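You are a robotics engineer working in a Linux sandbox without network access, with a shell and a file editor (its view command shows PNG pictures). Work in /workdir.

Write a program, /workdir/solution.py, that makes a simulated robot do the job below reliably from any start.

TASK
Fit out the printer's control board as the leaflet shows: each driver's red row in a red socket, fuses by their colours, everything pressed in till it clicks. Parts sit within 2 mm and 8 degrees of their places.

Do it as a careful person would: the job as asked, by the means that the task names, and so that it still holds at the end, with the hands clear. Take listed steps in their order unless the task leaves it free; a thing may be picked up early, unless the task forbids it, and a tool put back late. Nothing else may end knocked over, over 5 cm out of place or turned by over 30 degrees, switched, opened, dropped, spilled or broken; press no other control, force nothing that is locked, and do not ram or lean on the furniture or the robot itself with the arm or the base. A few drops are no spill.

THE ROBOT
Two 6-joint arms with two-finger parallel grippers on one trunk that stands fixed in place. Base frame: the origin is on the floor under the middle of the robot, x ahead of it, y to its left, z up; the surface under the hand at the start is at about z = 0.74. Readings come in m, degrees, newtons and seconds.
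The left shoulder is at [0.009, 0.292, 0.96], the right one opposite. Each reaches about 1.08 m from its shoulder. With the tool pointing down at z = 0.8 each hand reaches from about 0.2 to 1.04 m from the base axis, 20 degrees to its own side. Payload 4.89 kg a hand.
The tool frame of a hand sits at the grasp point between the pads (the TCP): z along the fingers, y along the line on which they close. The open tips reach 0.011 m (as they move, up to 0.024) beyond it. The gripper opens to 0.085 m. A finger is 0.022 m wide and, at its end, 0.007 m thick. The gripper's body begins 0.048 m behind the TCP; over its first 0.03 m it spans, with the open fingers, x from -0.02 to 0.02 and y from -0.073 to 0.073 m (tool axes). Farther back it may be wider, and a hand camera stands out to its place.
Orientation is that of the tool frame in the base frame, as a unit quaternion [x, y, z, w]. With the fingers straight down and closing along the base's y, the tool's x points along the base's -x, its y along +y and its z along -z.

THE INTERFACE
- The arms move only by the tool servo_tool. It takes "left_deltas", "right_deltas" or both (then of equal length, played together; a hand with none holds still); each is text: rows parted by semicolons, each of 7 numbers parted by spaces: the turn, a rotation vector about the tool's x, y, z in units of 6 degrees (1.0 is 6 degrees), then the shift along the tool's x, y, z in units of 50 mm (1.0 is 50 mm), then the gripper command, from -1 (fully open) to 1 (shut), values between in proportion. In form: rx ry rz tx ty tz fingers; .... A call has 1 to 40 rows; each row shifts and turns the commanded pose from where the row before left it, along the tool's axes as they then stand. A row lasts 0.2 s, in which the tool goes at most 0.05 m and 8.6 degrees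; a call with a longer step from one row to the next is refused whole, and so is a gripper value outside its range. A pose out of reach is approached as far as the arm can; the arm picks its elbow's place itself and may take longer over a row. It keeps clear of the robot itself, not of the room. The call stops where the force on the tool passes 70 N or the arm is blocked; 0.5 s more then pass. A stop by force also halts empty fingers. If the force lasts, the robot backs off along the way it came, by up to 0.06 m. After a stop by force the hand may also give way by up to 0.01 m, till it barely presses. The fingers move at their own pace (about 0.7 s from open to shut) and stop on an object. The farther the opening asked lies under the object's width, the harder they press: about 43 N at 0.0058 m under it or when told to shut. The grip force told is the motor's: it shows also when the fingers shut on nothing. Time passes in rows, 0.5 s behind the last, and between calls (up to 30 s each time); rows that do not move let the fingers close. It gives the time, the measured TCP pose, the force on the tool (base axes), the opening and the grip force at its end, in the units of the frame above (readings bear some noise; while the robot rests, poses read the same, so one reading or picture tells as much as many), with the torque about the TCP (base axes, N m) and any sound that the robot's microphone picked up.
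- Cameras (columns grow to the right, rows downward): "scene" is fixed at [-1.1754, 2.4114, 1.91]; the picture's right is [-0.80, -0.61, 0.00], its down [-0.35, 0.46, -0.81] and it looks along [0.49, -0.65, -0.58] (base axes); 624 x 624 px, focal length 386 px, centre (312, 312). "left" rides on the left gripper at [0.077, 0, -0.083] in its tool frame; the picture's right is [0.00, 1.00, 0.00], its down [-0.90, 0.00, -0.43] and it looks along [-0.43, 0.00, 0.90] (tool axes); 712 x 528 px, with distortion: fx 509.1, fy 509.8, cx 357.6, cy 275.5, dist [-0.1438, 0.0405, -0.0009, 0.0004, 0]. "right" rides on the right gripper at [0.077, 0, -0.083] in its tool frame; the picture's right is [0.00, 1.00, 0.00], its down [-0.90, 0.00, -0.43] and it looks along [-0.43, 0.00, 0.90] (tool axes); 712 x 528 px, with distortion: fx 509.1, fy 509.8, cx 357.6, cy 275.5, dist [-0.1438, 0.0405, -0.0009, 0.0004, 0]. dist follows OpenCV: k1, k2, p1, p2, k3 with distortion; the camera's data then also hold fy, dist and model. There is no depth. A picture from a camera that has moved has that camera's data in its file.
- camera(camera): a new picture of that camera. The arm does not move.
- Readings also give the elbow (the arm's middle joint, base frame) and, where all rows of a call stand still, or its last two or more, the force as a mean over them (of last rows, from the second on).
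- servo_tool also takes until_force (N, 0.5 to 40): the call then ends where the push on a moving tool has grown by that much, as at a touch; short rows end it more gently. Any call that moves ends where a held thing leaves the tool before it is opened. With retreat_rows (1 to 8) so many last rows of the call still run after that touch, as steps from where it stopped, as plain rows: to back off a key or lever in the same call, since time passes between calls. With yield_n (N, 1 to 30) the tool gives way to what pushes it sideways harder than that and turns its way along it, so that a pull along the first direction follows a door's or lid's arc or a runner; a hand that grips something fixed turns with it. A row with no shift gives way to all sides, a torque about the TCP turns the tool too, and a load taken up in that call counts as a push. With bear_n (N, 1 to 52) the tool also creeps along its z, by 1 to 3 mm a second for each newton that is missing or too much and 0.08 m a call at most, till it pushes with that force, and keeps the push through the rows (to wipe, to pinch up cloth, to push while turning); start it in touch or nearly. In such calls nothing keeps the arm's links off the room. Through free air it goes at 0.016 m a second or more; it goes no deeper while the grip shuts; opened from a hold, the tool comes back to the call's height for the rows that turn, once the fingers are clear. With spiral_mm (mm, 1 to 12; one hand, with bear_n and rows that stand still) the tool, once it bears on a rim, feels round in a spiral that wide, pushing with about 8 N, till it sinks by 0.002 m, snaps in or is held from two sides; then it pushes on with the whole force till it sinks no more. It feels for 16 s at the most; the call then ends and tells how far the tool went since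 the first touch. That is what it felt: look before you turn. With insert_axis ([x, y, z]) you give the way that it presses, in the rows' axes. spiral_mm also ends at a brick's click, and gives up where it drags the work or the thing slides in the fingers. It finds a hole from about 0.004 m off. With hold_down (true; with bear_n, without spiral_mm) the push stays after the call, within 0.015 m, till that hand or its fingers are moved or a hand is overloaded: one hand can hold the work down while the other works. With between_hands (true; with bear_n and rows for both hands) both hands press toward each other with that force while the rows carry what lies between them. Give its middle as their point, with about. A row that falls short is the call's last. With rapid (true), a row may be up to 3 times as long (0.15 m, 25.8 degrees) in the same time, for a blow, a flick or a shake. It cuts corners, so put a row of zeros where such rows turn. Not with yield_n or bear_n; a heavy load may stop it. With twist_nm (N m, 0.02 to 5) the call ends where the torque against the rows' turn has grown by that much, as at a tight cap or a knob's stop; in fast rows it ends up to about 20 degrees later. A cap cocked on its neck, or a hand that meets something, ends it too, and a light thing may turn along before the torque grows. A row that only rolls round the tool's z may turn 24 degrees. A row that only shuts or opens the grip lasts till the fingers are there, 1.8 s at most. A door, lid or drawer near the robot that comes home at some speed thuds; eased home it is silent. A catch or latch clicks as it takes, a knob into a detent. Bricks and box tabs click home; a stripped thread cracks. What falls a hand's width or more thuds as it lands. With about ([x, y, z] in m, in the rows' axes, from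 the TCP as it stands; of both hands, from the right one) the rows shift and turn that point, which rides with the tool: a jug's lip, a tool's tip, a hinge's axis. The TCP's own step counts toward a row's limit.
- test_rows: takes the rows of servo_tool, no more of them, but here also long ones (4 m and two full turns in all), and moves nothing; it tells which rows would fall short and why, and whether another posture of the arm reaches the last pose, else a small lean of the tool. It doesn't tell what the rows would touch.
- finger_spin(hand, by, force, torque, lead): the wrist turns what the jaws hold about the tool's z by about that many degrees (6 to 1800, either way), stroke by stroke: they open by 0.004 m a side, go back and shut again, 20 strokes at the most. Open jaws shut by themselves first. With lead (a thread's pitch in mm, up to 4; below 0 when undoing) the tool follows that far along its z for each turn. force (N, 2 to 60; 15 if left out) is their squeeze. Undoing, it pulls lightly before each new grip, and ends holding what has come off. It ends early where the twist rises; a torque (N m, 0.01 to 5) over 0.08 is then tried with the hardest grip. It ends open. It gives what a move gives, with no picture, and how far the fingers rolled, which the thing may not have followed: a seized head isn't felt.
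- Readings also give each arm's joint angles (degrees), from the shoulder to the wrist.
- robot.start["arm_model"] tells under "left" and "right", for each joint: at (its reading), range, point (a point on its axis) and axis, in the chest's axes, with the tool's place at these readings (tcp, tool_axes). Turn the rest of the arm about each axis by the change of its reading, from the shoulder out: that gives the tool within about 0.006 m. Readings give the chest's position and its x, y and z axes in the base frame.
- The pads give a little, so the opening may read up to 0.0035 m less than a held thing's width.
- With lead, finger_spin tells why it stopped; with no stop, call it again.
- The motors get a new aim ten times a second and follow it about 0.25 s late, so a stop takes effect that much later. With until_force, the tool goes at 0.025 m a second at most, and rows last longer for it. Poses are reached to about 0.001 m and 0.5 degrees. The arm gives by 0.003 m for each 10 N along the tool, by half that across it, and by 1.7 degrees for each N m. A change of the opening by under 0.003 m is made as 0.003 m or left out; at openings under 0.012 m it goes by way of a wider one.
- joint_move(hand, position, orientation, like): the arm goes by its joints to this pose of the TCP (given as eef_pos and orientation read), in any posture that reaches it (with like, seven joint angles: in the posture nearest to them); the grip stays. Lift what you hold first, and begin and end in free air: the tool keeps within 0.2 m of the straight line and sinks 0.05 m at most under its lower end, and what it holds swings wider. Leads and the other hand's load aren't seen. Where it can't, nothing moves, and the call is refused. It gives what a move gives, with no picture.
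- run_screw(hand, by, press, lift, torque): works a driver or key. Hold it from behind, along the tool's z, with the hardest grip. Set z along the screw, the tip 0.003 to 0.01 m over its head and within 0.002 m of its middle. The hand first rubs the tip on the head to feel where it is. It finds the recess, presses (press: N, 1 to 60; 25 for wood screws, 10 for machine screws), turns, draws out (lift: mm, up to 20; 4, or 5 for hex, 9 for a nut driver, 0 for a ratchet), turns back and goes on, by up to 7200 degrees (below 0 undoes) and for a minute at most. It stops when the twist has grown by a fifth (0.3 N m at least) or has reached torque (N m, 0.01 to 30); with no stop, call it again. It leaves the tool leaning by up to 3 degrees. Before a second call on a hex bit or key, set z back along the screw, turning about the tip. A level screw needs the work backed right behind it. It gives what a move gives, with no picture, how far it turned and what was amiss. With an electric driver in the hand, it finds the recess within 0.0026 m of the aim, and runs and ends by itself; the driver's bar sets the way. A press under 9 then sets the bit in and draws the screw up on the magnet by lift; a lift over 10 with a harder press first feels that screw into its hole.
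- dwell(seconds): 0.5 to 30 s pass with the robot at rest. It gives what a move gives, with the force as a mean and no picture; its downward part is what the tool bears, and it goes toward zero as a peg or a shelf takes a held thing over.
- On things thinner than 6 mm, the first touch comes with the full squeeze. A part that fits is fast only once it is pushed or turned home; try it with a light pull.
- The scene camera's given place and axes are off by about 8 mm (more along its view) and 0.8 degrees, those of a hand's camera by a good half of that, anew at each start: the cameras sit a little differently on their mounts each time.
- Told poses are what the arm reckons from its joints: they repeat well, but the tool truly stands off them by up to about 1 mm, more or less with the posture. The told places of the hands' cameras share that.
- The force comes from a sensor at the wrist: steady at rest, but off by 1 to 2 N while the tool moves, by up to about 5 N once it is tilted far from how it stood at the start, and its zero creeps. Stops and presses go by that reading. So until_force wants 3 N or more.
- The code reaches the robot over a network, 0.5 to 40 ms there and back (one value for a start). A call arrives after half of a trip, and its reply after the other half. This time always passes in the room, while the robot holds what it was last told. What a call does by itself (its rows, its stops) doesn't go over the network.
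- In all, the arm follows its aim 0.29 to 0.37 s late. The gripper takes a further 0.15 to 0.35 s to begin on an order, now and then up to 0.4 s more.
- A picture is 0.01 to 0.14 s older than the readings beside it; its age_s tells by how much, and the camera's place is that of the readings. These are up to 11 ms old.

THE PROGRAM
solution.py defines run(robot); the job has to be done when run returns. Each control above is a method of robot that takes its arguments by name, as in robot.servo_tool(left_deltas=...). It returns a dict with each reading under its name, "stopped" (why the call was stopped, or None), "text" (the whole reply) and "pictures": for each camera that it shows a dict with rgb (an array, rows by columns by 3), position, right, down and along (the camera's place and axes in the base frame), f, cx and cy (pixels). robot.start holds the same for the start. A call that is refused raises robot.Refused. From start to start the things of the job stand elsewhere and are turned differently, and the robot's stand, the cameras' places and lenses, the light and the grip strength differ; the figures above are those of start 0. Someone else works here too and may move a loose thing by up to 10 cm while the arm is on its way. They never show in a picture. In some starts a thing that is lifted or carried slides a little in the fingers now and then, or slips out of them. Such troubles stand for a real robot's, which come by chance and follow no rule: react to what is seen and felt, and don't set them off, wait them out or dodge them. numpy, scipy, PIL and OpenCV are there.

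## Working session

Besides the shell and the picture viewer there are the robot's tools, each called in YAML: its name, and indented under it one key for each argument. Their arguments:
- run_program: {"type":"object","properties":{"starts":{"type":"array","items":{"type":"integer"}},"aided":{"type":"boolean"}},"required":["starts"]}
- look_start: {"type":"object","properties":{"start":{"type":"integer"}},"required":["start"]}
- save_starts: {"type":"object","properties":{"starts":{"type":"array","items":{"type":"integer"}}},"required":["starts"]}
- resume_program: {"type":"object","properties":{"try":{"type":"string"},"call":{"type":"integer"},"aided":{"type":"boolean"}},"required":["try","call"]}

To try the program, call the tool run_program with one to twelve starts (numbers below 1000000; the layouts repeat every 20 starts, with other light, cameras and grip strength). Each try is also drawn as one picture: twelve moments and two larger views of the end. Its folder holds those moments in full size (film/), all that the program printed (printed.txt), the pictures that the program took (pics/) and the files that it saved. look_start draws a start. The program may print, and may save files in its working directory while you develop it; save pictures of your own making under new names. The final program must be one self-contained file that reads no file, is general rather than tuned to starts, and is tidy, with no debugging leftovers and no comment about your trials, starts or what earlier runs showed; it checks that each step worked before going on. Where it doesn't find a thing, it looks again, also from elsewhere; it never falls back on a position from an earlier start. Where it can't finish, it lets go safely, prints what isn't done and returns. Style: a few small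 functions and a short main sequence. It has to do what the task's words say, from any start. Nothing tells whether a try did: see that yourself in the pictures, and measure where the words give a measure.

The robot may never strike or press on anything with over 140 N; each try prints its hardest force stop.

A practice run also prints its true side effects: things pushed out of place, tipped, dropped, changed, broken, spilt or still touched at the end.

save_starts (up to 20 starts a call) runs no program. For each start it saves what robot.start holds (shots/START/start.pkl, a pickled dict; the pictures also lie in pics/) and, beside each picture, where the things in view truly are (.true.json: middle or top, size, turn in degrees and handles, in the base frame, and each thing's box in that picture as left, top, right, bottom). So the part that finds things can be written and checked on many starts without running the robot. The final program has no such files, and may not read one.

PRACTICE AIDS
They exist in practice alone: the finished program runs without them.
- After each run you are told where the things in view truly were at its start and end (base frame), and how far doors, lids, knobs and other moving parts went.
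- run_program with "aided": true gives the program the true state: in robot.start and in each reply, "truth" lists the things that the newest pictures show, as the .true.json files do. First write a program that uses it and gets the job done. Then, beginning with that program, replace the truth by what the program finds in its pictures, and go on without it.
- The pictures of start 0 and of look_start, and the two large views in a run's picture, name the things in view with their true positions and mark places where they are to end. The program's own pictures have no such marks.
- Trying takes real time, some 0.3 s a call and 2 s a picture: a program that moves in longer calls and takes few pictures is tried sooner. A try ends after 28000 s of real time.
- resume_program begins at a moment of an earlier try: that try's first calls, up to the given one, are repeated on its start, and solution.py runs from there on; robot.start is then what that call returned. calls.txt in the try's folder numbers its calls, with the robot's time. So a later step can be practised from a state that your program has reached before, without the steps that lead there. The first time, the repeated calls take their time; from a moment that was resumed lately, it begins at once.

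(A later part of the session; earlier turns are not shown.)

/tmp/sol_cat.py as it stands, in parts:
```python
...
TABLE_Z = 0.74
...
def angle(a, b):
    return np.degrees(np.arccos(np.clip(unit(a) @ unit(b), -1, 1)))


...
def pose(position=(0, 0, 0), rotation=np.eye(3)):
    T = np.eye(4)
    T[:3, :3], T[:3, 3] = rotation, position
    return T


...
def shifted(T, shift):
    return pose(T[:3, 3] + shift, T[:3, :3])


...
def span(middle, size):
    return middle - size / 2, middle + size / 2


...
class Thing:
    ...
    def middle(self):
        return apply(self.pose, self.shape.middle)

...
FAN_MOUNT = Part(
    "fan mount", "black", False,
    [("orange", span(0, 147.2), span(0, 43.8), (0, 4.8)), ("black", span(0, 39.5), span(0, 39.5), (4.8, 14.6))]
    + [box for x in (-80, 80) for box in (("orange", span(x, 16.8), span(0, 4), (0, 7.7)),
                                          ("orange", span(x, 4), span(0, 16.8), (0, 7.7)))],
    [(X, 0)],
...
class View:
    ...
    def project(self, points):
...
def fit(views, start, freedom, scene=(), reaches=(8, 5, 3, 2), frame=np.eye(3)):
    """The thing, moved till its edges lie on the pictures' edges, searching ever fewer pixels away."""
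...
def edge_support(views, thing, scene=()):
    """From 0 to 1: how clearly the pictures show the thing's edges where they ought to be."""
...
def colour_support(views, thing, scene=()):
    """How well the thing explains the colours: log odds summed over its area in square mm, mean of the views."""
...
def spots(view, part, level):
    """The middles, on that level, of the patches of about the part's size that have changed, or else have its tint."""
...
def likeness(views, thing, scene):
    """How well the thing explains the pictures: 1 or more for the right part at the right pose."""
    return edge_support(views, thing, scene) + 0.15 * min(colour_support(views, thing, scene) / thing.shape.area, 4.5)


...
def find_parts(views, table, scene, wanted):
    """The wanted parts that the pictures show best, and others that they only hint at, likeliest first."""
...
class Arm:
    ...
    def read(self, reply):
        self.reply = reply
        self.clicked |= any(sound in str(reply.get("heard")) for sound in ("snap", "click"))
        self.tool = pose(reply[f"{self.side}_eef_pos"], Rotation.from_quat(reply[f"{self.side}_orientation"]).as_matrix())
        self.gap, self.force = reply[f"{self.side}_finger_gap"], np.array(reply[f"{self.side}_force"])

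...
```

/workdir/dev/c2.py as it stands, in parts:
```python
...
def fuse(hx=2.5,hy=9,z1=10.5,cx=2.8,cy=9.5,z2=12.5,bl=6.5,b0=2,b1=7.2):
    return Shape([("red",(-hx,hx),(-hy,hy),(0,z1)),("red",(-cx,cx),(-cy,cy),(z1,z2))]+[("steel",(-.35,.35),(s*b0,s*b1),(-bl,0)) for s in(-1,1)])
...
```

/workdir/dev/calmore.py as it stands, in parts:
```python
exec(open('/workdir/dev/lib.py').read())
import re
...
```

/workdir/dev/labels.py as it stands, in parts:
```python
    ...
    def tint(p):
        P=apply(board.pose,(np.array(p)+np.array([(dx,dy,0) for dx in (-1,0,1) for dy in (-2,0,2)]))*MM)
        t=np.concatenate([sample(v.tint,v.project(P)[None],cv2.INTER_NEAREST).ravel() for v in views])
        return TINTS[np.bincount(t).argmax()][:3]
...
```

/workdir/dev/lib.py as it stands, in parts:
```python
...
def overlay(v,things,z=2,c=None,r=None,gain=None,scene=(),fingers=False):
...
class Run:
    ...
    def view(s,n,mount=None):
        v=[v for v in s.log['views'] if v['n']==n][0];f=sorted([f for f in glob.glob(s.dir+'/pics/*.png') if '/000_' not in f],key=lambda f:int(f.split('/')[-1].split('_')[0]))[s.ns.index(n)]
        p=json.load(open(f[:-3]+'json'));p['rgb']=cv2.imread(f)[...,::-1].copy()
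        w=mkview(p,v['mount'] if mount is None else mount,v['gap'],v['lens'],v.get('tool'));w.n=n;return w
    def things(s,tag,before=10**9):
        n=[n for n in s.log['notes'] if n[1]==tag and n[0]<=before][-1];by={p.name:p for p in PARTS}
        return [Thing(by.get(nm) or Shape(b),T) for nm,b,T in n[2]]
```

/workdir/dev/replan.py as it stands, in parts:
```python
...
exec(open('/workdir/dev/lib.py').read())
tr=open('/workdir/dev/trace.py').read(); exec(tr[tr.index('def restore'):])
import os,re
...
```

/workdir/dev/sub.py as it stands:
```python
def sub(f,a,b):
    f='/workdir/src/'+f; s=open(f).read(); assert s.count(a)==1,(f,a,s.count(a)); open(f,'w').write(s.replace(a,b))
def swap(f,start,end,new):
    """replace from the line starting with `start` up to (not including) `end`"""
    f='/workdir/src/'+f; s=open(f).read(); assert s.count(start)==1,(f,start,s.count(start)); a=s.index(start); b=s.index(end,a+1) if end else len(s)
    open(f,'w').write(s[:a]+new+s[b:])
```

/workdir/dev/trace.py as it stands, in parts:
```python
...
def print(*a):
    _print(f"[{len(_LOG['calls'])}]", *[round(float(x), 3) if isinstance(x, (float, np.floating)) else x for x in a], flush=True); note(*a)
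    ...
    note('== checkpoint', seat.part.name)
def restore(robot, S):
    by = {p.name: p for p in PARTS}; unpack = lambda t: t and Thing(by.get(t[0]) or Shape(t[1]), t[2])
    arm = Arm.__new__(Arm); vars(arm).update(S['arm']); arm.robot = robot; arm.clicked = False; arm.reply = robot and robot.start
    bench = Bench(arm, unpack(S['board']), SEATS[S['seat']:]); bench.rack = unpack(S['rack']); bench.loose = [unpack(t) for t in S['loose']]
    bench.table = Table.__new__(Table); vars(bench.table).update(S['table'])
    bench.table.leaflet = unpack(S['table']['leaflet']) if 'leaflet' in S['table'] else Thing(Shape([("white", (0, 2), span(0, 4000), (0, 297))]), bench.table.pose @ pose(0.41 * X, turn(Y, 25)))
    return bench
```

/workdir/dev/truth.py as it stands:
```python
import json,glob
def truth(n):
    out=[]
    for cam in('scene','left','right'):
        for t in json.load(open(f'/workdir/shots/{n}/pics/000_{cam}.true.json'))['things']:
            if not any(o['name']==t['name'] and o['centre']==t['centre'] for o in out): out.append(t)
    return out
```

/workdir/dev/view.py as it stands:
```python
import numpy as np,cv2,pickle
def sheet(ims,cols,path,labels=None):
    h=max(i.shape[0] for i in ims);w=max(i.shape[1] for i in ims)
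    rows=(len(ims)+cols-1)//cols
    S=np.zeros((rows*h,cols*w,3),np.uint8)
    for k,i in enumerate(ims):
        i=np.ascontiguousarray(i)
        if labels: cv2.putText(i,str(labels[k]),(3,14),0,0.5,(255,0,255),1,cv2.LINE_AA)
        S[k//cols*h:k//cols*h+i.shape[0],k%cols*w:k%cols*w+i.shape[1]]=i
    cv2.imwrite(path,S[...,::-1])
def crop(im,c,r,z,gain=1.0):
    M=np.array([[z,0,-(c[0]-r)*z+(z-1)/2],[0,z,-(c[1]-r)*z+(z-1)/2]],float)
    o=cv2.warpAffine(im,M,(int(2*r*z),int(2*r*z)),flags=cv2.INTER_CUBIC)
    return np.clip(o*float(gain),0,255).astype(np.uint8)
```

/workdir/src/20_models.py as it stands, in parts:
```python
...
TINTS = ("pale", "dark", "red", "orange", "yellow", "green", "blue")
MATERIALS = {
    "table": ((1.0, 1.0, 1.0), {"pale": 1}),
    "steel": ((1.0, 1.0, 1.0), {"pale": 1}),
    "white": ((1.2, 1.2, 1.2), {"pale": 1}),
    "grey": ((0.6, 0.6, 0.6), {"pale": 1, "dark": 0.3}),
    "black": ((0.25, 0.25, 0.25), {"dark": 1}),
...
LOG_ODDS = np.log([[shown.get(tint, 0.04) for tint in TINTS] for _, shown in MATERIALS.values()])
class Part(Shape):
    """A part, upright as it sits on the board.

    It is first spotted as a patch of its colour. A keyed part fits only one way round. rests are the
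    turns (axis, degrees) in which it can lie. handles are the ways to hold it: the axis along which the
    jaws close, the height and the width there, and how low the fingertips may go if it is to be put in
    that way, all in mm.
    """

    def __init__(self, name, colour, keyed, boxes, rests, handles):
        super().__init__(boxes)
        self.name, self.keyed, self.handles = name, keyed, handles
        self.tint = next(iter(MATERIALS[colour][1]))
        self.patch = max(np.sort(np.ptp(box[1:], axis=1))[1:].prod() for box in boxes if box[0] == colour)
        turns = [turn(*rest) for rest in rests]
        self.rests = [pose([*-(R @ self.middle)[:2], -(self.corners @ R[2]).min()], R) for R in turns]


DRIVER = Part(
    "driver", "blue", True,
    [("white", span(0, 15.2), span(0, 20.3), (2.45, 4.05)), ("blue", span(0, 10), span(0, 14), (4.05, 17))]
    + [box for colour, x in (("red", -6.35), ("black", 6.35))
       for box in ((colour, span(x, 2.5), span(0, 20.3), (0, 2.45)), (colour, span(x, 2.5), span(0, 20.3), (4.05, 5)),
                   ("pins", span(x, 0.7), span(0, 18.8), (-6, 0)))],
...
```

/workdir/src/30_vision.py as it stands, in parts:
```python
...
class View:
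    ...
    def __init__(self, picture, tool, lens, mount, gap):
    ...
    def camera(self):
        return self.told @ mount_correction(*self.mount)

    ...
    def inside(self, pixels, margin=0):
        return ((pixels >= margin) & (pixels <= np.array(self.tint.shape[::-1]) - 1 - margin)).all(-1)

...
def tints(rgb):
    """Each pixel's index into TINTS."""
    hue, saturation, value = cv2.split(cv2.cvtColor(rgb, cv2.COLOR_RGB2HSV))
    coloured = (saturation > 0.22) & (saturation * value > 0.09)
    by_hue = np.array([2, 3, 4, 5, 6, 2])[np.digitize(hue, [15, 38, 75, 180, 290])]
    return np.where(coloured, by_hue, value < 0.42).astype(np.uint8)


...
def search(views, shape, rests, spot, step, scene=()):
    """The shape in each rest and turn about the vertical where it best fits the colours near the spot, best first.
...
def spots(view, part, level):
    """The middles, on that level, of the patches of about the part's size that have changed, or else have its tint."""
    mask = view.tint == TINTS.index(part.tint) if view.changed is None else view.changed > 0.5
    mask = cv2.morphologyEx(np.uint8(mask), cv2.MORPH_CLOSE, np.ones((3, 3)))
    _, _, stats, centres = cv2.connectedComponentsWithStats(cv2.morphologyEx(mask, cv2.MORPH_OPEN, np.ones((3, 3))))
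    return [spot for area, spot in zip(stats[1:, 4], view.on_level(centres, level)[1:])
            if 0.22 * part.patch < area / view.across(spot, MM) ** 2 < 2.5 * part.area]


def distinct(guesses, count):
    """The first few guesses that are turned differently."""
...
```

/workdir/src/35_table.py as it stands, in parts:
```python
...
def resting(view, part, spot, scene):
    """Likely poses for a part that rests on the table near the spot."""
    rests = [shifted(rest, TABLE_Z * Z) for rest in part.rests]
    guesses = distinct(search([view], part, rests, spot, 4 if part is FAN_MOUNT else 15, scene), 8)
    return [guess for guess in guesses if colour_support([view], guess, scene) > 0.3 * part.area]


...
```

```bash
cd /workdir; grep -v -E "steer|press |sight held|refit|aligned|leaflet|rack|\] board|part .*(fuse|plug|relay|fan)|hint .*(fuse|plug|relay|fan)" runs/044_start94/notes.txt | cut -c1-170 | awk -F'[][]' '$2>=125 && $2<=395'; grep -h -E "calibrated|misses" runs/044_*/notes.txt | cut -c1-140
```

```text
[125] lower [-0.35  0.04 -0.79] [-0.4 -0.1 -0.3] None
[127] closed 20.4 20.3 [-0.5  0.2 -0.1] [-0.35  0.04 -0.79] 55.1
[128] load [-0.7  0.4  1.1]
[131] lower [-0.9  -0.33  2.43] [-0.7  4.2 -0.1] stopped in row 11 (left hand): the force on the tool changed by as much as was a
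[134] == checkpoint driver
[140] raw 1.091 driver [687.76 311.84 753.1 ] tilt 0.1 xz -0.00 yz 0.00 yaw -154.8 low 1.6
[140] inspect 1.091 driver [687.76 311.84 751.51] tilt 0.1 xz -0.00 yz 0.00 yaw -154.8 low 0.0 [-1.08 -0.17  0.01]
[140] plan 0.283 14.0 0.118 0.007 driver [709.   588.18 808.  ] tilt 0.0 xz 0.00 yz -0.00 yaw -41.7 low 56.5
[143] lower [ 0.08 -0.42  0.46] [-1.1  1.  -0.8] None
[145] closed 13.9 14.0 [-1.   1.1 -1. ] [ 0.08 -0.42  0.46] 55.9
[146] load [-1.1  0.2  0.3]
[148] driver: it is not in the fingers
[176] part 1.076 driver [598.55 707.62 747.29] tilt 103.3 xz 0.97 yz -0.00 yaw -22.4 low -0.3
[176] part 1.06 driver [732.27 680.51 747.26] tilt 101.8 xz -0.98 yz 0.00 yaw 49.3 low -0.1
[176] part 0.997 driver [521.09 637.   751.3 ] tilt 0.4 xz 0.00 yz 0.01 yaw -70.6 low -0.3
[185] stray [686.79 585.23 806.17] 0.844 driver [684.8  585.99 805.36] tilt 179.0 xz 0.01 yz -0.01 yaw 117.0 low 53.7
[185] == checkpoint driver
[185] offset [-16.29 -17.43   8.16] 179.286
[185] plan 32.829 20.3 0.834 0.834 driver [684.83 325.19 752.65] tilt 179.0 xz 0.01 yz -0.01 yaw 141.8 low 1.0
[187] lower [ 0.73  0.21 -0.08] [-0.2  0.3 -2. ] None
[189] closed 20.4 20.3 [-0.6  0.4 -1.7] [ 0.13  1.01 -0.08] 55.7
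[190] load [ 0.3 -0.3  1.3]
[193] lower [0.99 0.92 2.7 ] [-0.1  0.7  0.3] stopped in row 11 (left hand): the force on the tool changed by as much as was a
[196] == checkpoint driver
[202] inspect 0 None None
[202] driver: it is not to be seen
[230] part 1.328 driver [599.07 708.69 747.3 ] tilt 102.0 xz 0.98 yz 0.00 yaw -23.2 low -0.1
[230] part 1.223 driver [519.6  637.66 751.41] tilt 1.7 xz -0.02 yz 0.02 yaw -71.8 low -0.4
[230] part 1.077 driver [732.05 680.65 747.26] tilt 101.2 xz 0.98 yz -0.01 yaw 48.9 low -0.2
[230] part 0.717 driver [685.04 325.66 751.51] tilt 178.9 xz -0.02 yz -0.00 yaw 141.2 low -0.1
[239] == checkpoint driver
[245] raw 1.019 driver [520.8  636.21 752.77] tilt 0.3 xz 0.00 yz 0.00 yaw -71.2 low 1.2
[245] inspect 1.019 driver [520.8  636.21 751.56] tilt 0.3 xz 0.00 yz 0.00 yaw -71.2 low 0.0 [ 1.2  -1.45  0.15]
[245] plan 0.281 14.0 0.332 0.002 driver [708.8  588.02 807.9 ] tilt 0.0 xz 0.00 yz -0.00 yaw -41.7 low 56.4
[247] lower [0.42 0.91 0.42] [-0.4  1.3 -1.3] None
[249] closed 13.9 14.0 [-0.7  1.2 -1.3] [0.42 0.91 0.42] 55.5
[250] load [-0.4  0.5  0.3]
[255] lower [-0.3   0.25  0.97] [-0.5  0.5 -0.9] None
[259] lower [ 0.3 -0.2  7.8] [-0.5  0.5 -0.9] stopped in row 8 (left hand): the force on the tool changed by as much as was as
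[259] rim [ 0.18  4.98 -0.73] [-0.04  0.33 -0.18] [-0.5  0.5 -0.9] 13.9 None [([0.712, 0.592, 0.813], -42.0, 1)]
[264] lower [ 0.1 -0.1  3.6] [-0.6  0.7 -0.2] stopped in row 11 (left hand): the force on the tool changed by as much as was a
[264] touch [ 0.05  0.02 -4.9 ] [-0.03  0.14 -0.19] [-0.6  0.7 -0.2] 13.9 None [([0.709, 0.588, 0.808], -42.0, 1)]
[270] pressed [-0.06  0.2  -6.6 ] [ 0.16 -0.03 -0.19] [-1.9  0.6  2.2] 13.9 None [([0.709, 0.588, 0.807], -42.0, 0)]
[282] confirm 0.956 [-0.2   0.01  0.16]
[282] == checkpoint driver
[288] inspect 0 None None
[288] driver: it is not to be seen
[316] part 1.029 driver [732.9  680.12 747.27] tilt 101.8 xz 0.98 yz -0.01 yaw 49.1 low -0.1
[316] part 1.029 driver [598.96 706.59 747.25] tilt 102.8 xz 0.97 yz -0.00 yaw -22.6 low -0.2
[325] == checkpoint driver
[331] raw 1.03 driver [598.64 707.05 748.2 ] tilt 102.3 xz 0.98 yz 0.00 yaw -23.2 low 0.9
[331] inspect 1.03 driver [598.64 707.05 747.34] tilt 102.3 xz 0.98 yz 0.00 yaw -23.2 low 0.0 [-0.32  0.46  0.09]
[331] plan 11.275 20.3 24.27 78.0 driver [688.75 311.43 751.5 ] tilt 0.0 xz 0.00 yz 0.00 yaw -154.8 low 0.0
[333] lower [ 0.61  0.58 -1.05] [-0.6 -0.1 -1.2] None
[335] closed 20.4 20.3 [-0.8  0.1 -1.4] [ 0.61  0.58 -1.05] 55.9
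[336] load [-0.6  0.1 -0.5]
[340] lower [-0.74  0.47 13.98] [-1.7  4.6 -3. ] stopped in row 3 (left hand): the force on the tool changed by as much as was as
[340] driver: something is in the way on the table
[344] lower [-0.19  0.11  4.7 ] [ 0.2  0.4 -0.5] stopped in row 11 (left hand): the force on the tool changed by as much as was a
[374] part 1.288 driver [599.21 708.29 747.27] tilt 102.0 xz 0.98 yz 0.01 yaw -23.4 low -0.2
[374] part 1.072 driver [703.04 321.37 747.6 ] tilt 102.2 xz -0.98 yz 0.00 yaw 153.0 low 0.3
[374] part 1.057 driver [732.86 680.35 747.23] tilt 101.2 xz 0.98 yz -0.00 yaw 49.0 low -0.2
[383] == checkpoint driver
[389] raw 1.04 driver [598.17 706.74 747.9 ] tilt 102.3 xz 0.98 yz 0.00 yaw -23.5 low 0.6
[389] inspect 1.04 driver [598.17 706.74 747.34] tilt 102.3 xz 0.98 yz 0.00 yaw -23.5 low 0.0 [-1.04 -1.56  0.08]
[389] plan 11.281 20.3 24.281 78.0 driver [657.95 341.58 751.5 ] tilt 0.0 xz 0.00 yz 0.00 yaw -155.3 low 0.0
[391] lower [-0.2  -0.07 -0.86] [-0.7 -0.3 -0.6] None
[393] closed 20.4 20.3 [ 0.  -0.7 -0.7] [-0.1  -0.07 -0.86] 55.9
[394] load [0.6 1.1 0.4]
[23] misses 1.282
[23] calibrated [ 829.67 -260.54  786.35] -167.089 [ 0.27 -0.01  0.05] [-1.53  5.12 -0.59] [0.59 0.64 0.6  0.65]
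[23] misses 1.592
[23] calibrated [ 833.29 -240.98  786.35] -110.866 [ 0.06 -0.02 -0.31] [ 1.75 -4.2  -6.36] [0.53 0.49 0.35 0.6 ]
[23] misses 1.795
[23] calibrated [ 835.34 -240.08  786.35] 6.79 [ 0.06 -0.01  0.31] [-0.15 -1.89 -7.19] [0.51 0.52 0.57 0.54]
[22] misses 1.074
[22] calibrated [ 843.26 -185.73  786.35] -93.937 [-0.07  0.03 -0.16] [-0.61 -3.39 -3.77] [0.4  0.52 0.47 0.55]
[23] misses 1.28
[23] calibrated [ 866.99 -184.47  786.35] 174.676 [-0.08  0.01 -0.11] [ 3.56  0.22 -1.54] [0.47 0.62 0.49 0.6 ]
[24] misses 1.279
[24] calibrated [717.36 554.61 786.35] -41.591 [0.04 0.32 0.26] [ 1.79 -1.39 -4.6 ] [0.36 0.52 0.48 0.59]
[23] misses 2.114
[23] calibrated [684.31 519.94 786.35] 95.696 [-0.16 -0.04 -0.15] [ 2.23  1.12 -8.45] [0.58 0.48 0.6  0.65]
[23] misses 1.371
[23] calibrated [716.48 554.93 786.35] -41.668 [-0.15  0.23 -0.04] [ 5.3  -2.16 -3.96] [0.49 0.56 0.49 0.6 ]
```

```bash
cd /workdir && sed -n 1,22p src/20_models.py | cut -c1-170; sed -n 42,92p src/20_models.py; cat > /tmp/t.py <<'E'
exec(open('/workdir/dev/lib.py').read())
R=Run('044_start94'); th=R.things('scene',230); d=[t for t in th if t.shape is DRIVER and abs(t.middle[1]-.325)<.01][0]
print([n for n in R.ns if 196<n<320])
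ims=[]
for n in (199,202,285,288):
    v=R.view(n); c=v.project(d.middle); ims.append(np.vstack([overlay(v,[],3,c,45),overlay(v,[d],3,c,45)]))
    print(n,len([s for s in spots(v,DRIVER,.75) if np.linalg.norm(s-d.middle)<.04]),colour_support([v],d)/DRIVER.area,edge_support([v],fit([v],d,(.3,.3,5,2,2,1))))
cv2.imwrite('/workdir/v/t.png',np.hstack(ims)[...,::-1])
E
python3 /tmp/t.py
```

```text
# ---------------------------------------------------------------- the things

# Each material's colour relative to the table top, and how readily its pixels show each tint.
TINTS = ("pale", "dark", "red", "orange", "yellow", "green", "blue")
MATERIALS = {
    "table": ((1.0, 1.0, 1.0), {"pale": 1}),
    "steel": ((1.0, 1.0, 1.0), {"pale": 1}),
    "white": ((1.2, 1.2, 1.2), {"pale": 1}),
    "grey": ((0.6, 0.6, 0.6), {"pale": 1, "dark": 0.3}),
    "black": ((0.25, 0.25, 0.25), {"dark": 1}),
    "red": ((1.0, 0.2, 0.2), {"red": 1}),
    "orange": ((1.2, 0.65, 0.15), {"orange": 1}),
    "yellow": ((1.2, 1.05, 0.2), {"yellow": 1}),
    "gold": ((1.0, 0.8, 0.35), {"yellow": 0.5, "orange": 0.5, "pale": 0.5, "dark": 0.1}),
    "pins": ((1.0, 0.9, 0.65), {"yellow": 0.5, "orange": 0.5, "pale": 0.8, "dark": 0.1, "red": 0.1}),
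    "green": ((0.3, 0.8, 0.35), {"green": 1}),
    "pcb": ((0.2, 0.35, 0.25), {"green": 0.6, "dark": 0.2, "pale": 0.7}),
    "blue": ((0.2, 0.4, 0.9), {"blue": 1, "dark": 0.1}),
}
COLOURS = np.array([colour for colour, _ in MATERIALS.values()])
LOG_ODDS = np.log([[shown.get(tint, 0.04) for tint in TINTS] for _, shown in MATERIALS.values()])

DRIVER = Part(
    "driver", "blue", True,
    [("white", span(0, 15.2), span(0, 20.3), (2.45, 4.05)), ("blue", span(0, 10), span(0, 14), (4.05, 17))]
    + [box for colour, x in (("red", -6.35), ("black", 6.35))
       for box in ((colour, span(x, 2.5), span(0, 20.3), (0, 2.45)), (colour, span(x, 2.5), span(0, 20.3), (4.05, 5)),
                   ("pins", span(x, 0.7), span(0, 18.8), (-6, 0)))],
    [(Y, 102), (Y, -102), (Y, 0), (X, 104), (X, -104), (X, 180)],
    [(Y, 10, 14, 5.7), (X, 10, 10, 5.7), (Y, 2.4, 20.3, None), (X, 2.4, 15.2, None), (Z, 5.5, 23, None)])
FUSES = [Part(
    f"{colour} fuse", colour, False,
    [(colour, span(0, 4.8), span(0, 18.6), (0, 10.5)), (colour, span(0, 5.5), span(0, 19), (10.5, 12.6))]
    + [("steel", span(0, 0.7), span(y, 5.2), (-6.5, 0)) for y in (-4.65, 4.65)],
    [(Y, 88), (X, 90), (X, 180)],
    [(Y, 7, 19, 1.5), (X, 7, 5.5, 1.5), (Y, 7, 19, None), (Z, 3, 19.1, None)])
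    for colour in ("red", "blue", "yellow")]
RELAY = Part(
    "relay", "black", False,
    [("black", span(0, 22), span(0, 15.5), (0, 24))]
    + [("gold", span(x, 0.8), span(0, 9.8), (-7.9, 0)) for x in (-4.55, 4.55)],
    [(X, 90), (Y, 90), (X, 180)],
    [(X, 14, 22, 2), (Y, 14, 15.6, 2), (X, 12, 22, None), (Y, 12, 15.6, None), (Z, 8, 32, None)])
PLUG = Part(
    "plug", "green", True,
    [("green", span(0, 20.4), span(0, 11.2), (8, 22)), ("green", span(0, 19), (-2, 4.5), (0, 8))]
    + [box for x in (-7.62, -2.54, 2.54, 7.62) for box in (("steel", span(x, 3.3), span(0.45, 3.3), (21.7, 22.1)),
                                                           ("black", span(x, 3.2), (-5.65, -4.6), (11, 15.5)))],
    [(X, 90), (X, -90), (X, 0), (Y, 90), (Y, -90), (X, 180)],
    [(Y, 18.5, 11.2, 14.6), (X, 14, 20.4, None), (Y, 14, 11.2, None), (Z, 11, 22, None)])
FAN_MOUNT = Part(
    "fan mount", "black", False,
    [("orange", span(0, 147.2), span(0, 43.8), (0, 4.8)), ("black", span(0, 39.5), span(0, 39.5), (4.8, 14.6))]
    + [box for x in (-80, 80) for box in (("orange", span(x, 16.8), span(0, 4), (0, 7.7)),
                                          ("orange", span(x, 4), span(0, 16.8), (0, 7.7)))],
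    [(X, 0)],
    [(Y, 9, 40, 5.8), (X, 9, 40, 5.8)])
PARTS = [FAN_MOUNT, PLUG, DRIVER, *FUSES, RELAY]

# The board's frame is in the middle of its top face: x along the row of drivers, y towards that row.
BOARD_HEIGHT = 53.7 * MM
DRIVER_X, FUSE_X, PLUG_X = (-56, -28, 0, 28, 56), (-74, -48, -22), (42, 72)
BOARD = Shape(
    [("steel", span(0, 200), span(0, 110), (-53.7, -5)),
     ("pcb", span(0, 180), span(0, 96), (-1.6, 0)),
     ("white", span(12, 18.2), span(-27, 18.2), (0, 8))]
    + [box for x in DRIVER_X for box in (("red", span(x - 6.35, 4.8), span(20, 23.2), (0, 8.5)),
                                         ("black", (x - 3.95, x + 8.75), span(20, 23.2), (0, 8.5)))]
    + [box for fuse, x in zip(FUSES, FUSE_X) for box in (("black", span(x, 6.4), span(-25, 22), (0, 9)),
                                                         (fuse.tint, span(x, 16), span(-42.25, 7.6), (-1, 0.02)))]
    + [box for x in PLUG_X for box in (("green", span(x, 23.8), span(-30.5, 11.8), (0, 9)),
                                       ("green", span(x, 23.8), (-26, -24.6), (9, 15)))]
    + [box for x in (-80, 80) for box in (("steel", span(x, 8), span(20, 8), (0, 33)),
[199, 202, 206, 209, 212, 215, 218, 221, 224, 227, 230, 233, 236, 239, 242, 245, 254, 257, 262, 276, 279, 282, 285, 288, 292, 295, 298, 301, 304, 307, 310, 313, 316, 319]
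199 0 0.3565138314157871 0.7019288060934821
202 0 0.5549674678548394 0.7023108780633354
285 0 0.3438027682767023 0.6391033022835199
288 0 0.32121675789139204 0.5934514981712312
```

View /workdir/v/t.png

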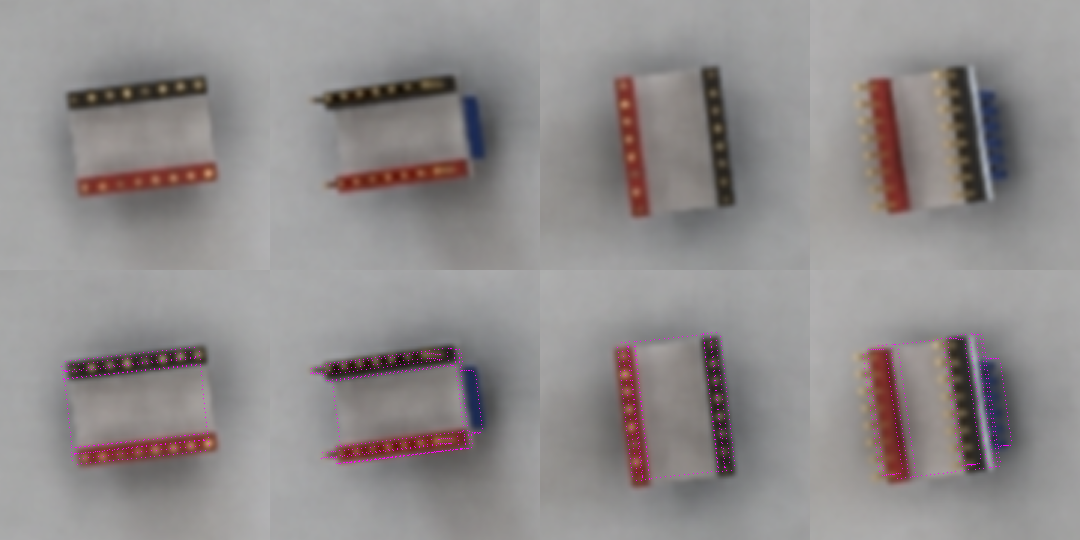

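```bash
cd /workdir && grep -n "\.tint\b\|\.patch" src/*.py | cut -c1-150; grep -v -E "steer|press |sight held|refit|aligned|leaflet|rack|\] board|part .*(plug|relay|fan)|hint .*(plug|relay|fan)" runs/044_start94/notes.txt | cut -c1-170 | awk -F'[][]' '$2>=708 && $2<=765'; grep "yellow fuse" runs/044_start94/notes.txt | head -8 | cut -c1-120
```

```text
src/20_models.py:36:        self.tint = next(iter(MATERIALS[colour][1]))
src/20_models.py:37:        self.patch = max(np.sort(np.ptp(box[1:], axis=1))[1:].prod() for box in boxes if box[0] == colour)
src/20_models.py:89:                                                         (fuse.tint, span(x, 16), span(-42.25, 7.6), (-1, 0.02)))]
src/30_vision.py:13:        self.tint = tints(self.rgb)
src/30_vision.py:14:        self.bare = (self.tint == 0) & (self.rgb.min(2) > 0.84 * self.rgb.max(2))
src/30_vision.py:20:        plate = cv2.morphologyEx(np.uint8(self.tint == TINTS.index("orange")), cv2.MORPH_OPEN, np.ones((15, 15)))
src/30_vision.py:53:        return ((pixels >= margin) & (pixels <= np.array(self.tint.shape[::-1]) - 1 - margin)).all(-1)
src/30_vision.py:175:    pixels = np.stack(np.meshgrid(*map(np.arange, view.tint.shape[::-1])), -1)
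src/30_vision.py:191:    shown = np.array([sample(view.tint, pixels + cell * np.array(spot), cv2.INTER_NEAREST)
src/30_vision.py:235:    mask = view.tint == TINTS.index(part.tint) if view.changed is None else view.changed > 0.5
src/30_vision.py:239:            if 0.22 * part.patch < area / view.across(spot, MM) ** 2 < 2.5 * part.area]
src/30_vision.py:253:    green = cv2.blur(np.float32(view.tint == TINTS.index("green")), (121, 121))
src/35_table.py:58:        coloured = np.uint8(mosaic(views, self.cells, scene, lambda view: view.tint > 1) > 0.6)
[711] confirm 1.066 [-0.15  0.1  -0.12]
[711] == checkpoint yellow fuse
[717] inspect 0 None None
[717] yellow fuse: it is not to be seen
[748] part 1.277 yellow fuse [733.59 257.56 742.46] tilt 88.9 xz -1.00 yz -0.00 yaw -59.4 low -0.2
[759] == checkpoint yellow fuse
[765] raw 1.26 yellow fuse [733.78 258.36 743.88] tilt 87.9 xz -1.00 yz -0.00 yaw -59.5 low 1.4
[765] inspect 1.26 yellow fuse [733.78 258.36 742.52] tilt 87.9 xz -1.00 yz -0.00 yaw -59.5 low 0.0 [0.19 0.8  0.06]
[765] plan 16.099 19.0 56.886 57.0 yellow fuse [679.12 322.1  742.5 ] tilt 88.0 xz -1.00 yz 0.00 yaw -154.7 low 0.0
[41] part 1.26 yellow fuse [753.4  314.   742.43] tilt 87.5 xz -1.00 yz -0.00 yaw -56.7 low -0.1
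[176] part 1.244 yellow fuse [752.47 312.25 742.4 ] tilt 88.2 xz -1.00 yz 0.01 yaw -57.0 low -0.2
[230] part 1.218 yellow fuse [752.59 313.64 742.57] tilt 88.4 xz -1.00 yz -0.00 yaw -56.8 low 0.0
[316] part 1.281 yellow fuse [753.12 311.19 742.35] tilt 88.2 xz -1.00 yz 0.00 yaw -57.0 low -0.2
[374] part 1.233 yellow fuse [753.31 313.26 742.6 ] tilt 88.5 xz -1.00 yz -0.00 yaw -56.7 low 0.0
[711] == checkpoint yellow fuse
[717] yellow fuse: it is not to be seen
[748] part 1.277 yellow fuse [733.59 257.56 742.46] tilt 88.9 xz -1.00 yz -0.00 yaw -59.4 low -0.2
```

```bash
cd /workdir && cat > /tmp/e.py <<'E'
exec(open('/workdir/dev/sub.py').read())
sub('20_models.py','''    It is first spotted as a patch of its colour. A keyed''','''    It is first spotted as a patch of its colours. A keyed''')
sub('20_models.py','def __init__(self, name, colour, keyed,','def __init__(self, name, colours, keyed,')
sub('20_models.py','''        self.name, self.keyed, self.handles = name, keyed, handles
        self.tint = next(iter(MATERIALS[colour][1]))
        self.patch = max(np.sort(np.ptp(box[1:], axis=1))[1:].prod() for box in boxes if box[0] == colour)
''','''        self.name, self.colours, self.keyed, self.handles = name, colours, keyed, handles
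        self.patch = max(np.sort(np.ptp(box[1:], axis=1))[1:].prod() for box in boxes if box[0] == colours[0])
''')
sub('20_models.py','"driver", "blue", True','"driver", ("blue", "red"), True')
sub('20_models.py','f"{colour} fuse", colour, False','f"{colour} fuse", (colour,), False')
sub('20_models.py','"relay", "black", False','"relay", ("black",), False')
sub('20_models.py','"plug", "green", True','"plug", ("green",), True')
sub('20_models.py','"fan mount", "black", False','"fan mount", ("black",), False')
sub('20_models.py','(fuse.tint, span(x, 16)','(*fuse.colours, span(x, 16)')
sub('30_vision.py','''    mask = view.tint == TINTS.index(part.tint) if view.changed is None else view.changed > 0.5
''','''    own = [LOG_ODDS[list(MATERIALS).index(colour)].argmax() for colour in part.colours]
    mask = np.isin(view.tint, own) if view.changed is None else view.changed > 0.5
''')
sub('30_vision.py','or else have its tint.','or else have its tints.')
E
python3 /tmp/e.py; cat > /tmp/t.py <<'E'
exec(open('/workdir/dev/lib.py').read())
R=Run('044_start94'); th=R.things('scene',230); d=[t for t in th if t.shape is DRIVER and abs(t.middle[1]-.325)<.01][0]
for n in (199,202,285,288,215,218,221,224,227,230,301,304,307,310,313,316):
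    v=R.view(n)
    if not v.inside(v.project(d.middle),15): continue
    S=[s for s in spots(v,DRIVER,.747) if np.linalg.norm((s-d.middle)[:2])<.02]
    rests=[shifted(rest,TABLE_Z*Z) for rest in DRIVER.rests]
    G=distinct(search([v],DRIVER,rests,S[0] if S else d.middle,15,th[:1]),8)
    f=[fit([v],g,(1,1,10,2,2,.5),th[:1],(5,3,2)) for g in G[:4]]
    print(n,'view',round(angle(d.middle-v.camera[:3,3],-Z)),len(S),[(round(angle(g.pose[:3,2],Z)),round(colour_support([v],g)/DRIVER.area,2),round(edge_support([v],x),2),round(likeness([v],x,th[:1]),2)) for g,x in zip(G,f)])
E
python3 /tmp/t.py | sed 's/np.float64//g;s/np.float32//g' | tr -d '()' | cut -c1-170
```

```text
199 view 1 1 [180, 0.13, 0.71, 0.77, 180, -0.11, 0.74, 0.74, 180, -0.19, 0.29, 0.3, 180, -0.3, 0.21, 0.16]
202 view 25 2 [180, 0.26, 0.7, 0.8, 180, 0.06, 0.72, 0.75, 180, -0.36, 0.21, 0.17, 180, -0.31, 0.29, 0.25]
285 view 1 1 [180, 0.22, 0.65, 0.71, 180, -0.08, 0.65, 0.66, 180, -0.29, 0.14, 0.09, 180, -0.28, 0.16, 0.11]
288 view 25 1 [180, 0.82, 0.59, 0.75, 180, 0.29, 0.61, 0.67, 180, -0.04, 0.29, 0.28, 180, -0.05, 0.31, 0.31]
221 view 13 1 [180, 0.38, 0.68, 0.76, 180, 0.04, 0.29, 0.29, 180, -0.27, 0.23, 0.19, 180, -0.28, 0.16, 0.12]
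304 view 25 1 [180, 0.7, 0.56, 0.67, 180, 0.24, 0.56, 0.61, 180, -0.07, 0.27, 0.24, 180, -0.09, 0.24, 0.22]
307 view 22 1 [180, 0.46, 0.57, 0.62, 180, -0.07, 0.57, 0.56, 180, -0.25, 0.2, 0.16, 180, -0.28, 0.22, 0.18]
```

```bash
cd /workdir && cat > dev/surveytest.py <<'E'
exec(open('/workdir/dev/lib.py').read())
import os
def resting(view, part, spot, scene):
    rests = [shifted(rest, TABLE_Z * Z) for rest in part.rests]
    guesses = distinct(search([view], part, rests, spot, 4 if part is FAN_MOUNT else 15, scene), 8)
    s=[colour_support([view], guess, scene)/part.area for guess in guesses]
    return [g for k,(g,x) in enumerate(zip(guesses,s)) if x > (0.3 if k else float(sys.argv[2]))]
tr=open('/workdir/dev/trace.py').read(); exec(tr[tr.index('def restore'):])
LOG=[]
def note(*a):
    if a[0] in('part','hint'): LOG.append(a)
def show(t): return t
runs=sorted(glob.glob('/workdir/runs/04[234]_*'))[int(sys.argv[1])::2]
for d in runs:
    R=Run(os.path.basename(d)); notes=[n for n in R.log['notes'] if n[1]=='scene']
    for nt in [notes[0],notes[-1]][:len(notes)]:
        n=nt[0]; st=min(k for k in R.log['states'] if k>=n); b=restore(None,R.log['states'][st])
        views=[R.view(k) for k in [k for k in R.ns if k<=n][-6:]]; LOG.clear(); t0=time.process_time()
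        b.table.cells=None
        find_parts(views,b.table,[R.things('scene',n)[0],b.table.leaflet],[s.part for s in b.seats])
        T=[t for v in views for t in R.calls[v.n-2][2].get('truth',[])+R.calls[v.n-1][2].get('truth',[])]
        bad=[]
        for tag,score,th in LOG:
            ok=any(np.linalg.norm(np.array(t['centre'])-th.middle)<.008 and th.shape.name in t['name'] for t in T)
            if (not ok and score>0) or (ok and (tag=='hint' or score<0.8)): bad.append((tag,'true' if ok else 'FALSE',th.shape.name,round(float(score),2),(th.middle[:2]*1e3).round().tolist()))
        print(os.path.basename(d),n,sum(l[0]=='part' for l in LOG),'/',len(b.seats),'hints',sum(l[0]=='hint' for l in LOG),'%.0fs'%(time.process_time()-t0),bad,flush=True)
E
(OMP_NUM_THREADS=1 timeout 570 python3 dev/surveytest.py 0 0.1 > /tmp/a.txt 2>&1 &) ; OMP_NUM_THREADS=1 timeout 570 python3 dev/surveytest.py 1 0.1 > /tmp/b.txt 2>&1; sleep 5; cat /tmp/a.txt /tmp/b.txt | sort | cut -c1-220
```

```text
042_start52 41 12 / 12 hints 2 18s []
042_start53 41 12 / 12 hints 3 22s []
042_start53 518 7 / 8 hints 4 13s [('hint', 'FALSE', 'relay', 0.75, [873.0, -51.0]), ('hint', 'FALSE', 'fan mount', 0.61, [832.0, 314.0])]
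042_start54 1039 2 / 2 hints 1 2s []
042_start54 48 12 / 12 hints 13 23s [('hint', 'FALSE', 'relay', 0.5, [634.0, 424.0])]
042_start55 41 12 / 12 hints 4 22s []
042_start55 778 4 / 4 hints 3 6s []
042_start57 41 12 / 12 hints 4 24s []
042_start59 47 12 / 12 hints 6 20s []
042_start60 43 12 / 12 hints 4 19s []
042_start60 518 9 / 9 hints 7 14s []
042_start62 41 12 / 12 hints 3 18s []
042_start66 379 9 / 9 hints 8 19s []
042_start66 41 12 / 12 hints 7 17s []
042_start67 47 12 / 12 hints 7 19s [('hint', 'FALSE', 'red fuse', 0.81, [787.0, 188.0])]
043_start54 41 12 / 12 hints 5 20s [('hint', 'FALSE', 'relay', 0.5, [634.0, 421.0])]
043_start54 938 0 / 1 hints 0 1s []
043_start56 158 11 / 11 hints 10 27s [('hint', 'FALSE', 'relay', 0.74, [709.0, -607.0])]
043_start56 41 12 / 12 hints 2 16s []
043_start58 42 12 / 12 hints 2 24s []
043_start58 800 4 / 4 hints 2 6s []
043_start61 336 8 / 8 hints 7 13s []
043_start61 43 12 / 12 hints 5 17s []
043_start63 40 12 / 12 hints 13 28s []
043_start63 727 5 / 5 hints 11 8s []
043_start64 41 12 / 12 hints 3 25s []
043_start65 41 12 / 12 hints 3 15s []
043_start65 748 2 / 2 hints 1 4s []
043_start68 40 12 / 12 hints 5 27s []
043_start68 654 5 / 5 hints 7 10s [('part', 'FALSE', 'yellow fuse', 1.12, [801.0, -318.0])]
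043_start69 47 12 / 12 hints 7 23s []
043_start69 857 2 / 2 hints 1 3s []
043_start74 53 12 / 12 hints 7 22s []
043_start74 840 8 / 8 hints 7 11s []
044_start36 41 12 / 12 hints 5 27s [('hint', 'FALSE', 'plug', 0.99, [1068.0, -93.0])]
044_start55 41 12 / 12 hints 3 20s []
044_start55 838 1 / 2 hints 0 1s []
044_start70 41 12 / 12 hints 3 17s []
044_start71 172 11 / 11 hints 8 20s [('hint', 'FALSE', 'relay', 0.48, [811.0, -277.0])]
044_start71 40 12 / 12 hints 4 17s []
044_start72 41 12 / 12 hints 3 20s []
044_start72 831 3 / 3 hints 1 3s []
044_start74 46 12 / 12 hints 7 18s []
044_start74 96 12 / 12 hints 6 21s [('hint', 'FALSE', 'relay', 0.52, [630.0, 476.0])]
044_start85 362 8 / 8 hints 4 15s []
044_start85 41 12 / 12 hints 3 15s []
044_start94 41 12 / 12 hints 4 18s []
044_start94 999 3 / 3 hints 1 4s []
```

```bash
cd /workdir && sed -i 's/colour_support(\[view\], guess, scene) > 0.3 \* part.area/colour_support([view], guess, scene) > 0.1 * part.area/' src/35_table.py && python3 - <<'E'
f='/workdir/dev/surveytest.py'; s=open(f).read()
a=s.index('def resting'); b=s.index("tr=open"); s=s[:a]+s[b:]
s=s.replace("glob.glob('/workdir/runs/04[234]_*')","glob.glob('/workdir/runs/'+sys.argv[2])").replace("[notes[0],notes[-1]][:len(notes)]","notes[:4]")
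open(f,'w').write(s)
E
(OMP_NUM_THREADS=1 timeout 570 python3 dev/surveytest.py 0 '044_*' > /tmp/a.txt 2>&1 &) ; OMP_NUM_THREADS=1 timeout 570 python3 dev/surveytest.py 1 '044_*' > /tmp/b.txt 2>&1; sleep 5; cat /tmp/a.txt /tmp/b.txt | sort | cut -c1-220; grep -v -E "steer|press |sight held|refit|aligned|leaflet|rack|\] board" runs/044_start55/notes.txt | cut -c1-170 | awk -F'[][]' '$2>=800 && $2<=860'
```

```text
044_start36 41 12 / 12 hints 6 24s [('hint', 'FALSE', 'plug', 0.99, [1068.0, -93.0])]
044_start55 41 12 / 12 hints 3 18s []
044_start55 796 1 / 2 hints 0 1s []
044_start55 838 1 / 2 hints 0 1s []
044_start70 41 12 / 12 hints 4 15s []
044_start71 172 11 / 11 hints 8 18s [('hint', 'FALSE', 'relay', 0.48, [811.0, -277.0])]
044_start71 40 12 / 12 hints 4 15s []
044_start72 111 11 / 12 hints 5 21s []
044_start72 177 12 / 12 hints 1 21s [('hint', 'FALSE', 'relay', 0.77, [969.0, 194.0])]
044_start72 41 12 / 12 hints 3 18s []
044_start72 831 3 / 3 hints 1 3s []
044_start74 46 12 / 12 hints 7 16s []
044_start74 96 12 / 12 hints 6 21s [('hint', 'FALSE', 'relay', 0.57, [627.0, 473.0])]
044_start85 362 8 / 8 hints 4 13s []
044_start85 41 12 / 12 hints 3 13s []
044_start94 176 10 / 11 hints 4 15s []
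044_start94 230 11 / 11 hints 7 15s [('part', 'true', 'driver', 0.76, [685.0, 327.0]), ('hint', 'FALSE', 'relay', 0.55, [467.0, 874.0])]
044_start94 316 10 / 10 hints 3 12s [('part', 'true', 'driver', 0.67, [685.0, 325.0])]
044_start94 41 12 / 12 hints 4 16s []
[806] stray [ 807.13 -300.59  806.4 ] 1.242 plug [ 807.45 -301.03  806.9 ] tilt 85.7 xz -0.01 yz 1.00 yaw -167.7 low 61.0
[806] == checkpoint plug
[806] offset [-12.8   38.32  10.66] 90.578
[806] plan 35.82 20.4 0.538 0.538 plug [ 664.6  -144.4   746.88] tilt 85.7 xz -0.01 yz 1.00 yaw -167.4 low 1.0
[808] lower [0.58 0.06 0.18] [ 0.2 -0.4  0.9] None
[810] closed 0.0 20.4 [-0.1 -0.2  0.8] [0.58 0.16 0.18] 41.1
[810] plug: it is not in the fingers
[838] part 1.07 fan mount [ 697.49 -298.22  747.84] tilt 0.2 xz -0.00 yz -0.00 yaw 87.2 low 0.3
[847] stray [ 807.36 -300.79  805.95] 1.234 plug [ 807.73 -301.07  806.46] tilt 85.8 xz -0.00 yz 1.00 yaw -167.7 low 60.6
[847] == checkpoint plug
[847] offset [-12.75  38.35  10.66] 90.75
[847] plan 36.427 27.828 0.0 0.0 plug [ 665.03 -148.61  746.83] tilt 85.8 xz -0.00 yz 1.00 yaw -167.3 low 1.0
[850] lower [0.65 0.24 0.87] [-0.5  0.   0.9] None
[852] closed 20.5 27.828 [ 0.  -0.1  0.8] [0.65 0.24 0.97] 52.1
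[853] load [1.1 0.4 0.5]
[856] lower [ 0.4  -0.77  2.83] [0.1 0.1 1.1] stopped in row 11 (right hand): the force on the tool changed by as much as was 
[859] == checkpoint plug
```

```bash
cd /workdir; ls; ls bak | tail -5; cat dev/final.sh; cat dev/mk.sh; wc -l src/*
```

```text
bak
dev
notes.txt
pics
runs
shots
solution.py
src
start0
v
src_039b
src_040
src_042
src_043
src_044
#!/bin/bash
# the final file: src without the debugging lines
cd /workdir
cat src/[0-9]*.py | grep -v '# DBG$' > ${1:-solution.py}
python3 -c "import ast,sys;ast.parse(open('${1:-solution.py}').read())"
#!/bin/bash
# mk.sh [experiment.py] | mk.sh -r RUN CALL 'seat indices (python expr, optional)'
cd /workdir
if [ "$1" = "-r" ]; then
python3 - "$2" "$3" "${4:-None}" > /tmp/exp.py <<'P'
import sys,pickle,glob,base64,zlib
S=pickle.load(open(glob.glob(f'/workdir/runs/{sys.argv[1]}*')[0]+'/trace.pkl','rb'))['states'][int(sys.argv[2])]
print(f'''def run(robot):
    import base64, zlib
    S = pickle.loads(zlib.decompress(base64.b64decode({base64.b64encode(zlib.compress(pickle.dumps(S)))!r})))
    bench = restore(robot, S); bench.seats = [SEATS[k] for k in {sys.argv[3]} or range(S["seat"], 12)]
    fit_all(bench)''')
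P
set -- /tmp/exp.py
fi
cat src/[0-9]*.py $EXTRA $1 dev/trace.py > solution.py
python3 -c "import ast;ast.parse(open('solution.py').read())"
   30 src/00_head.py
  166 src/10_geom.py
  139 src/20_models.py
  311 src/30_vision.py
  191 src/35_table.py
  133 src/40_arm.py
  216 src/50_bench.py
  165 src/60_plan.py
  235 src/70_act.py
  135 src/90_main.py
 1721 total
```

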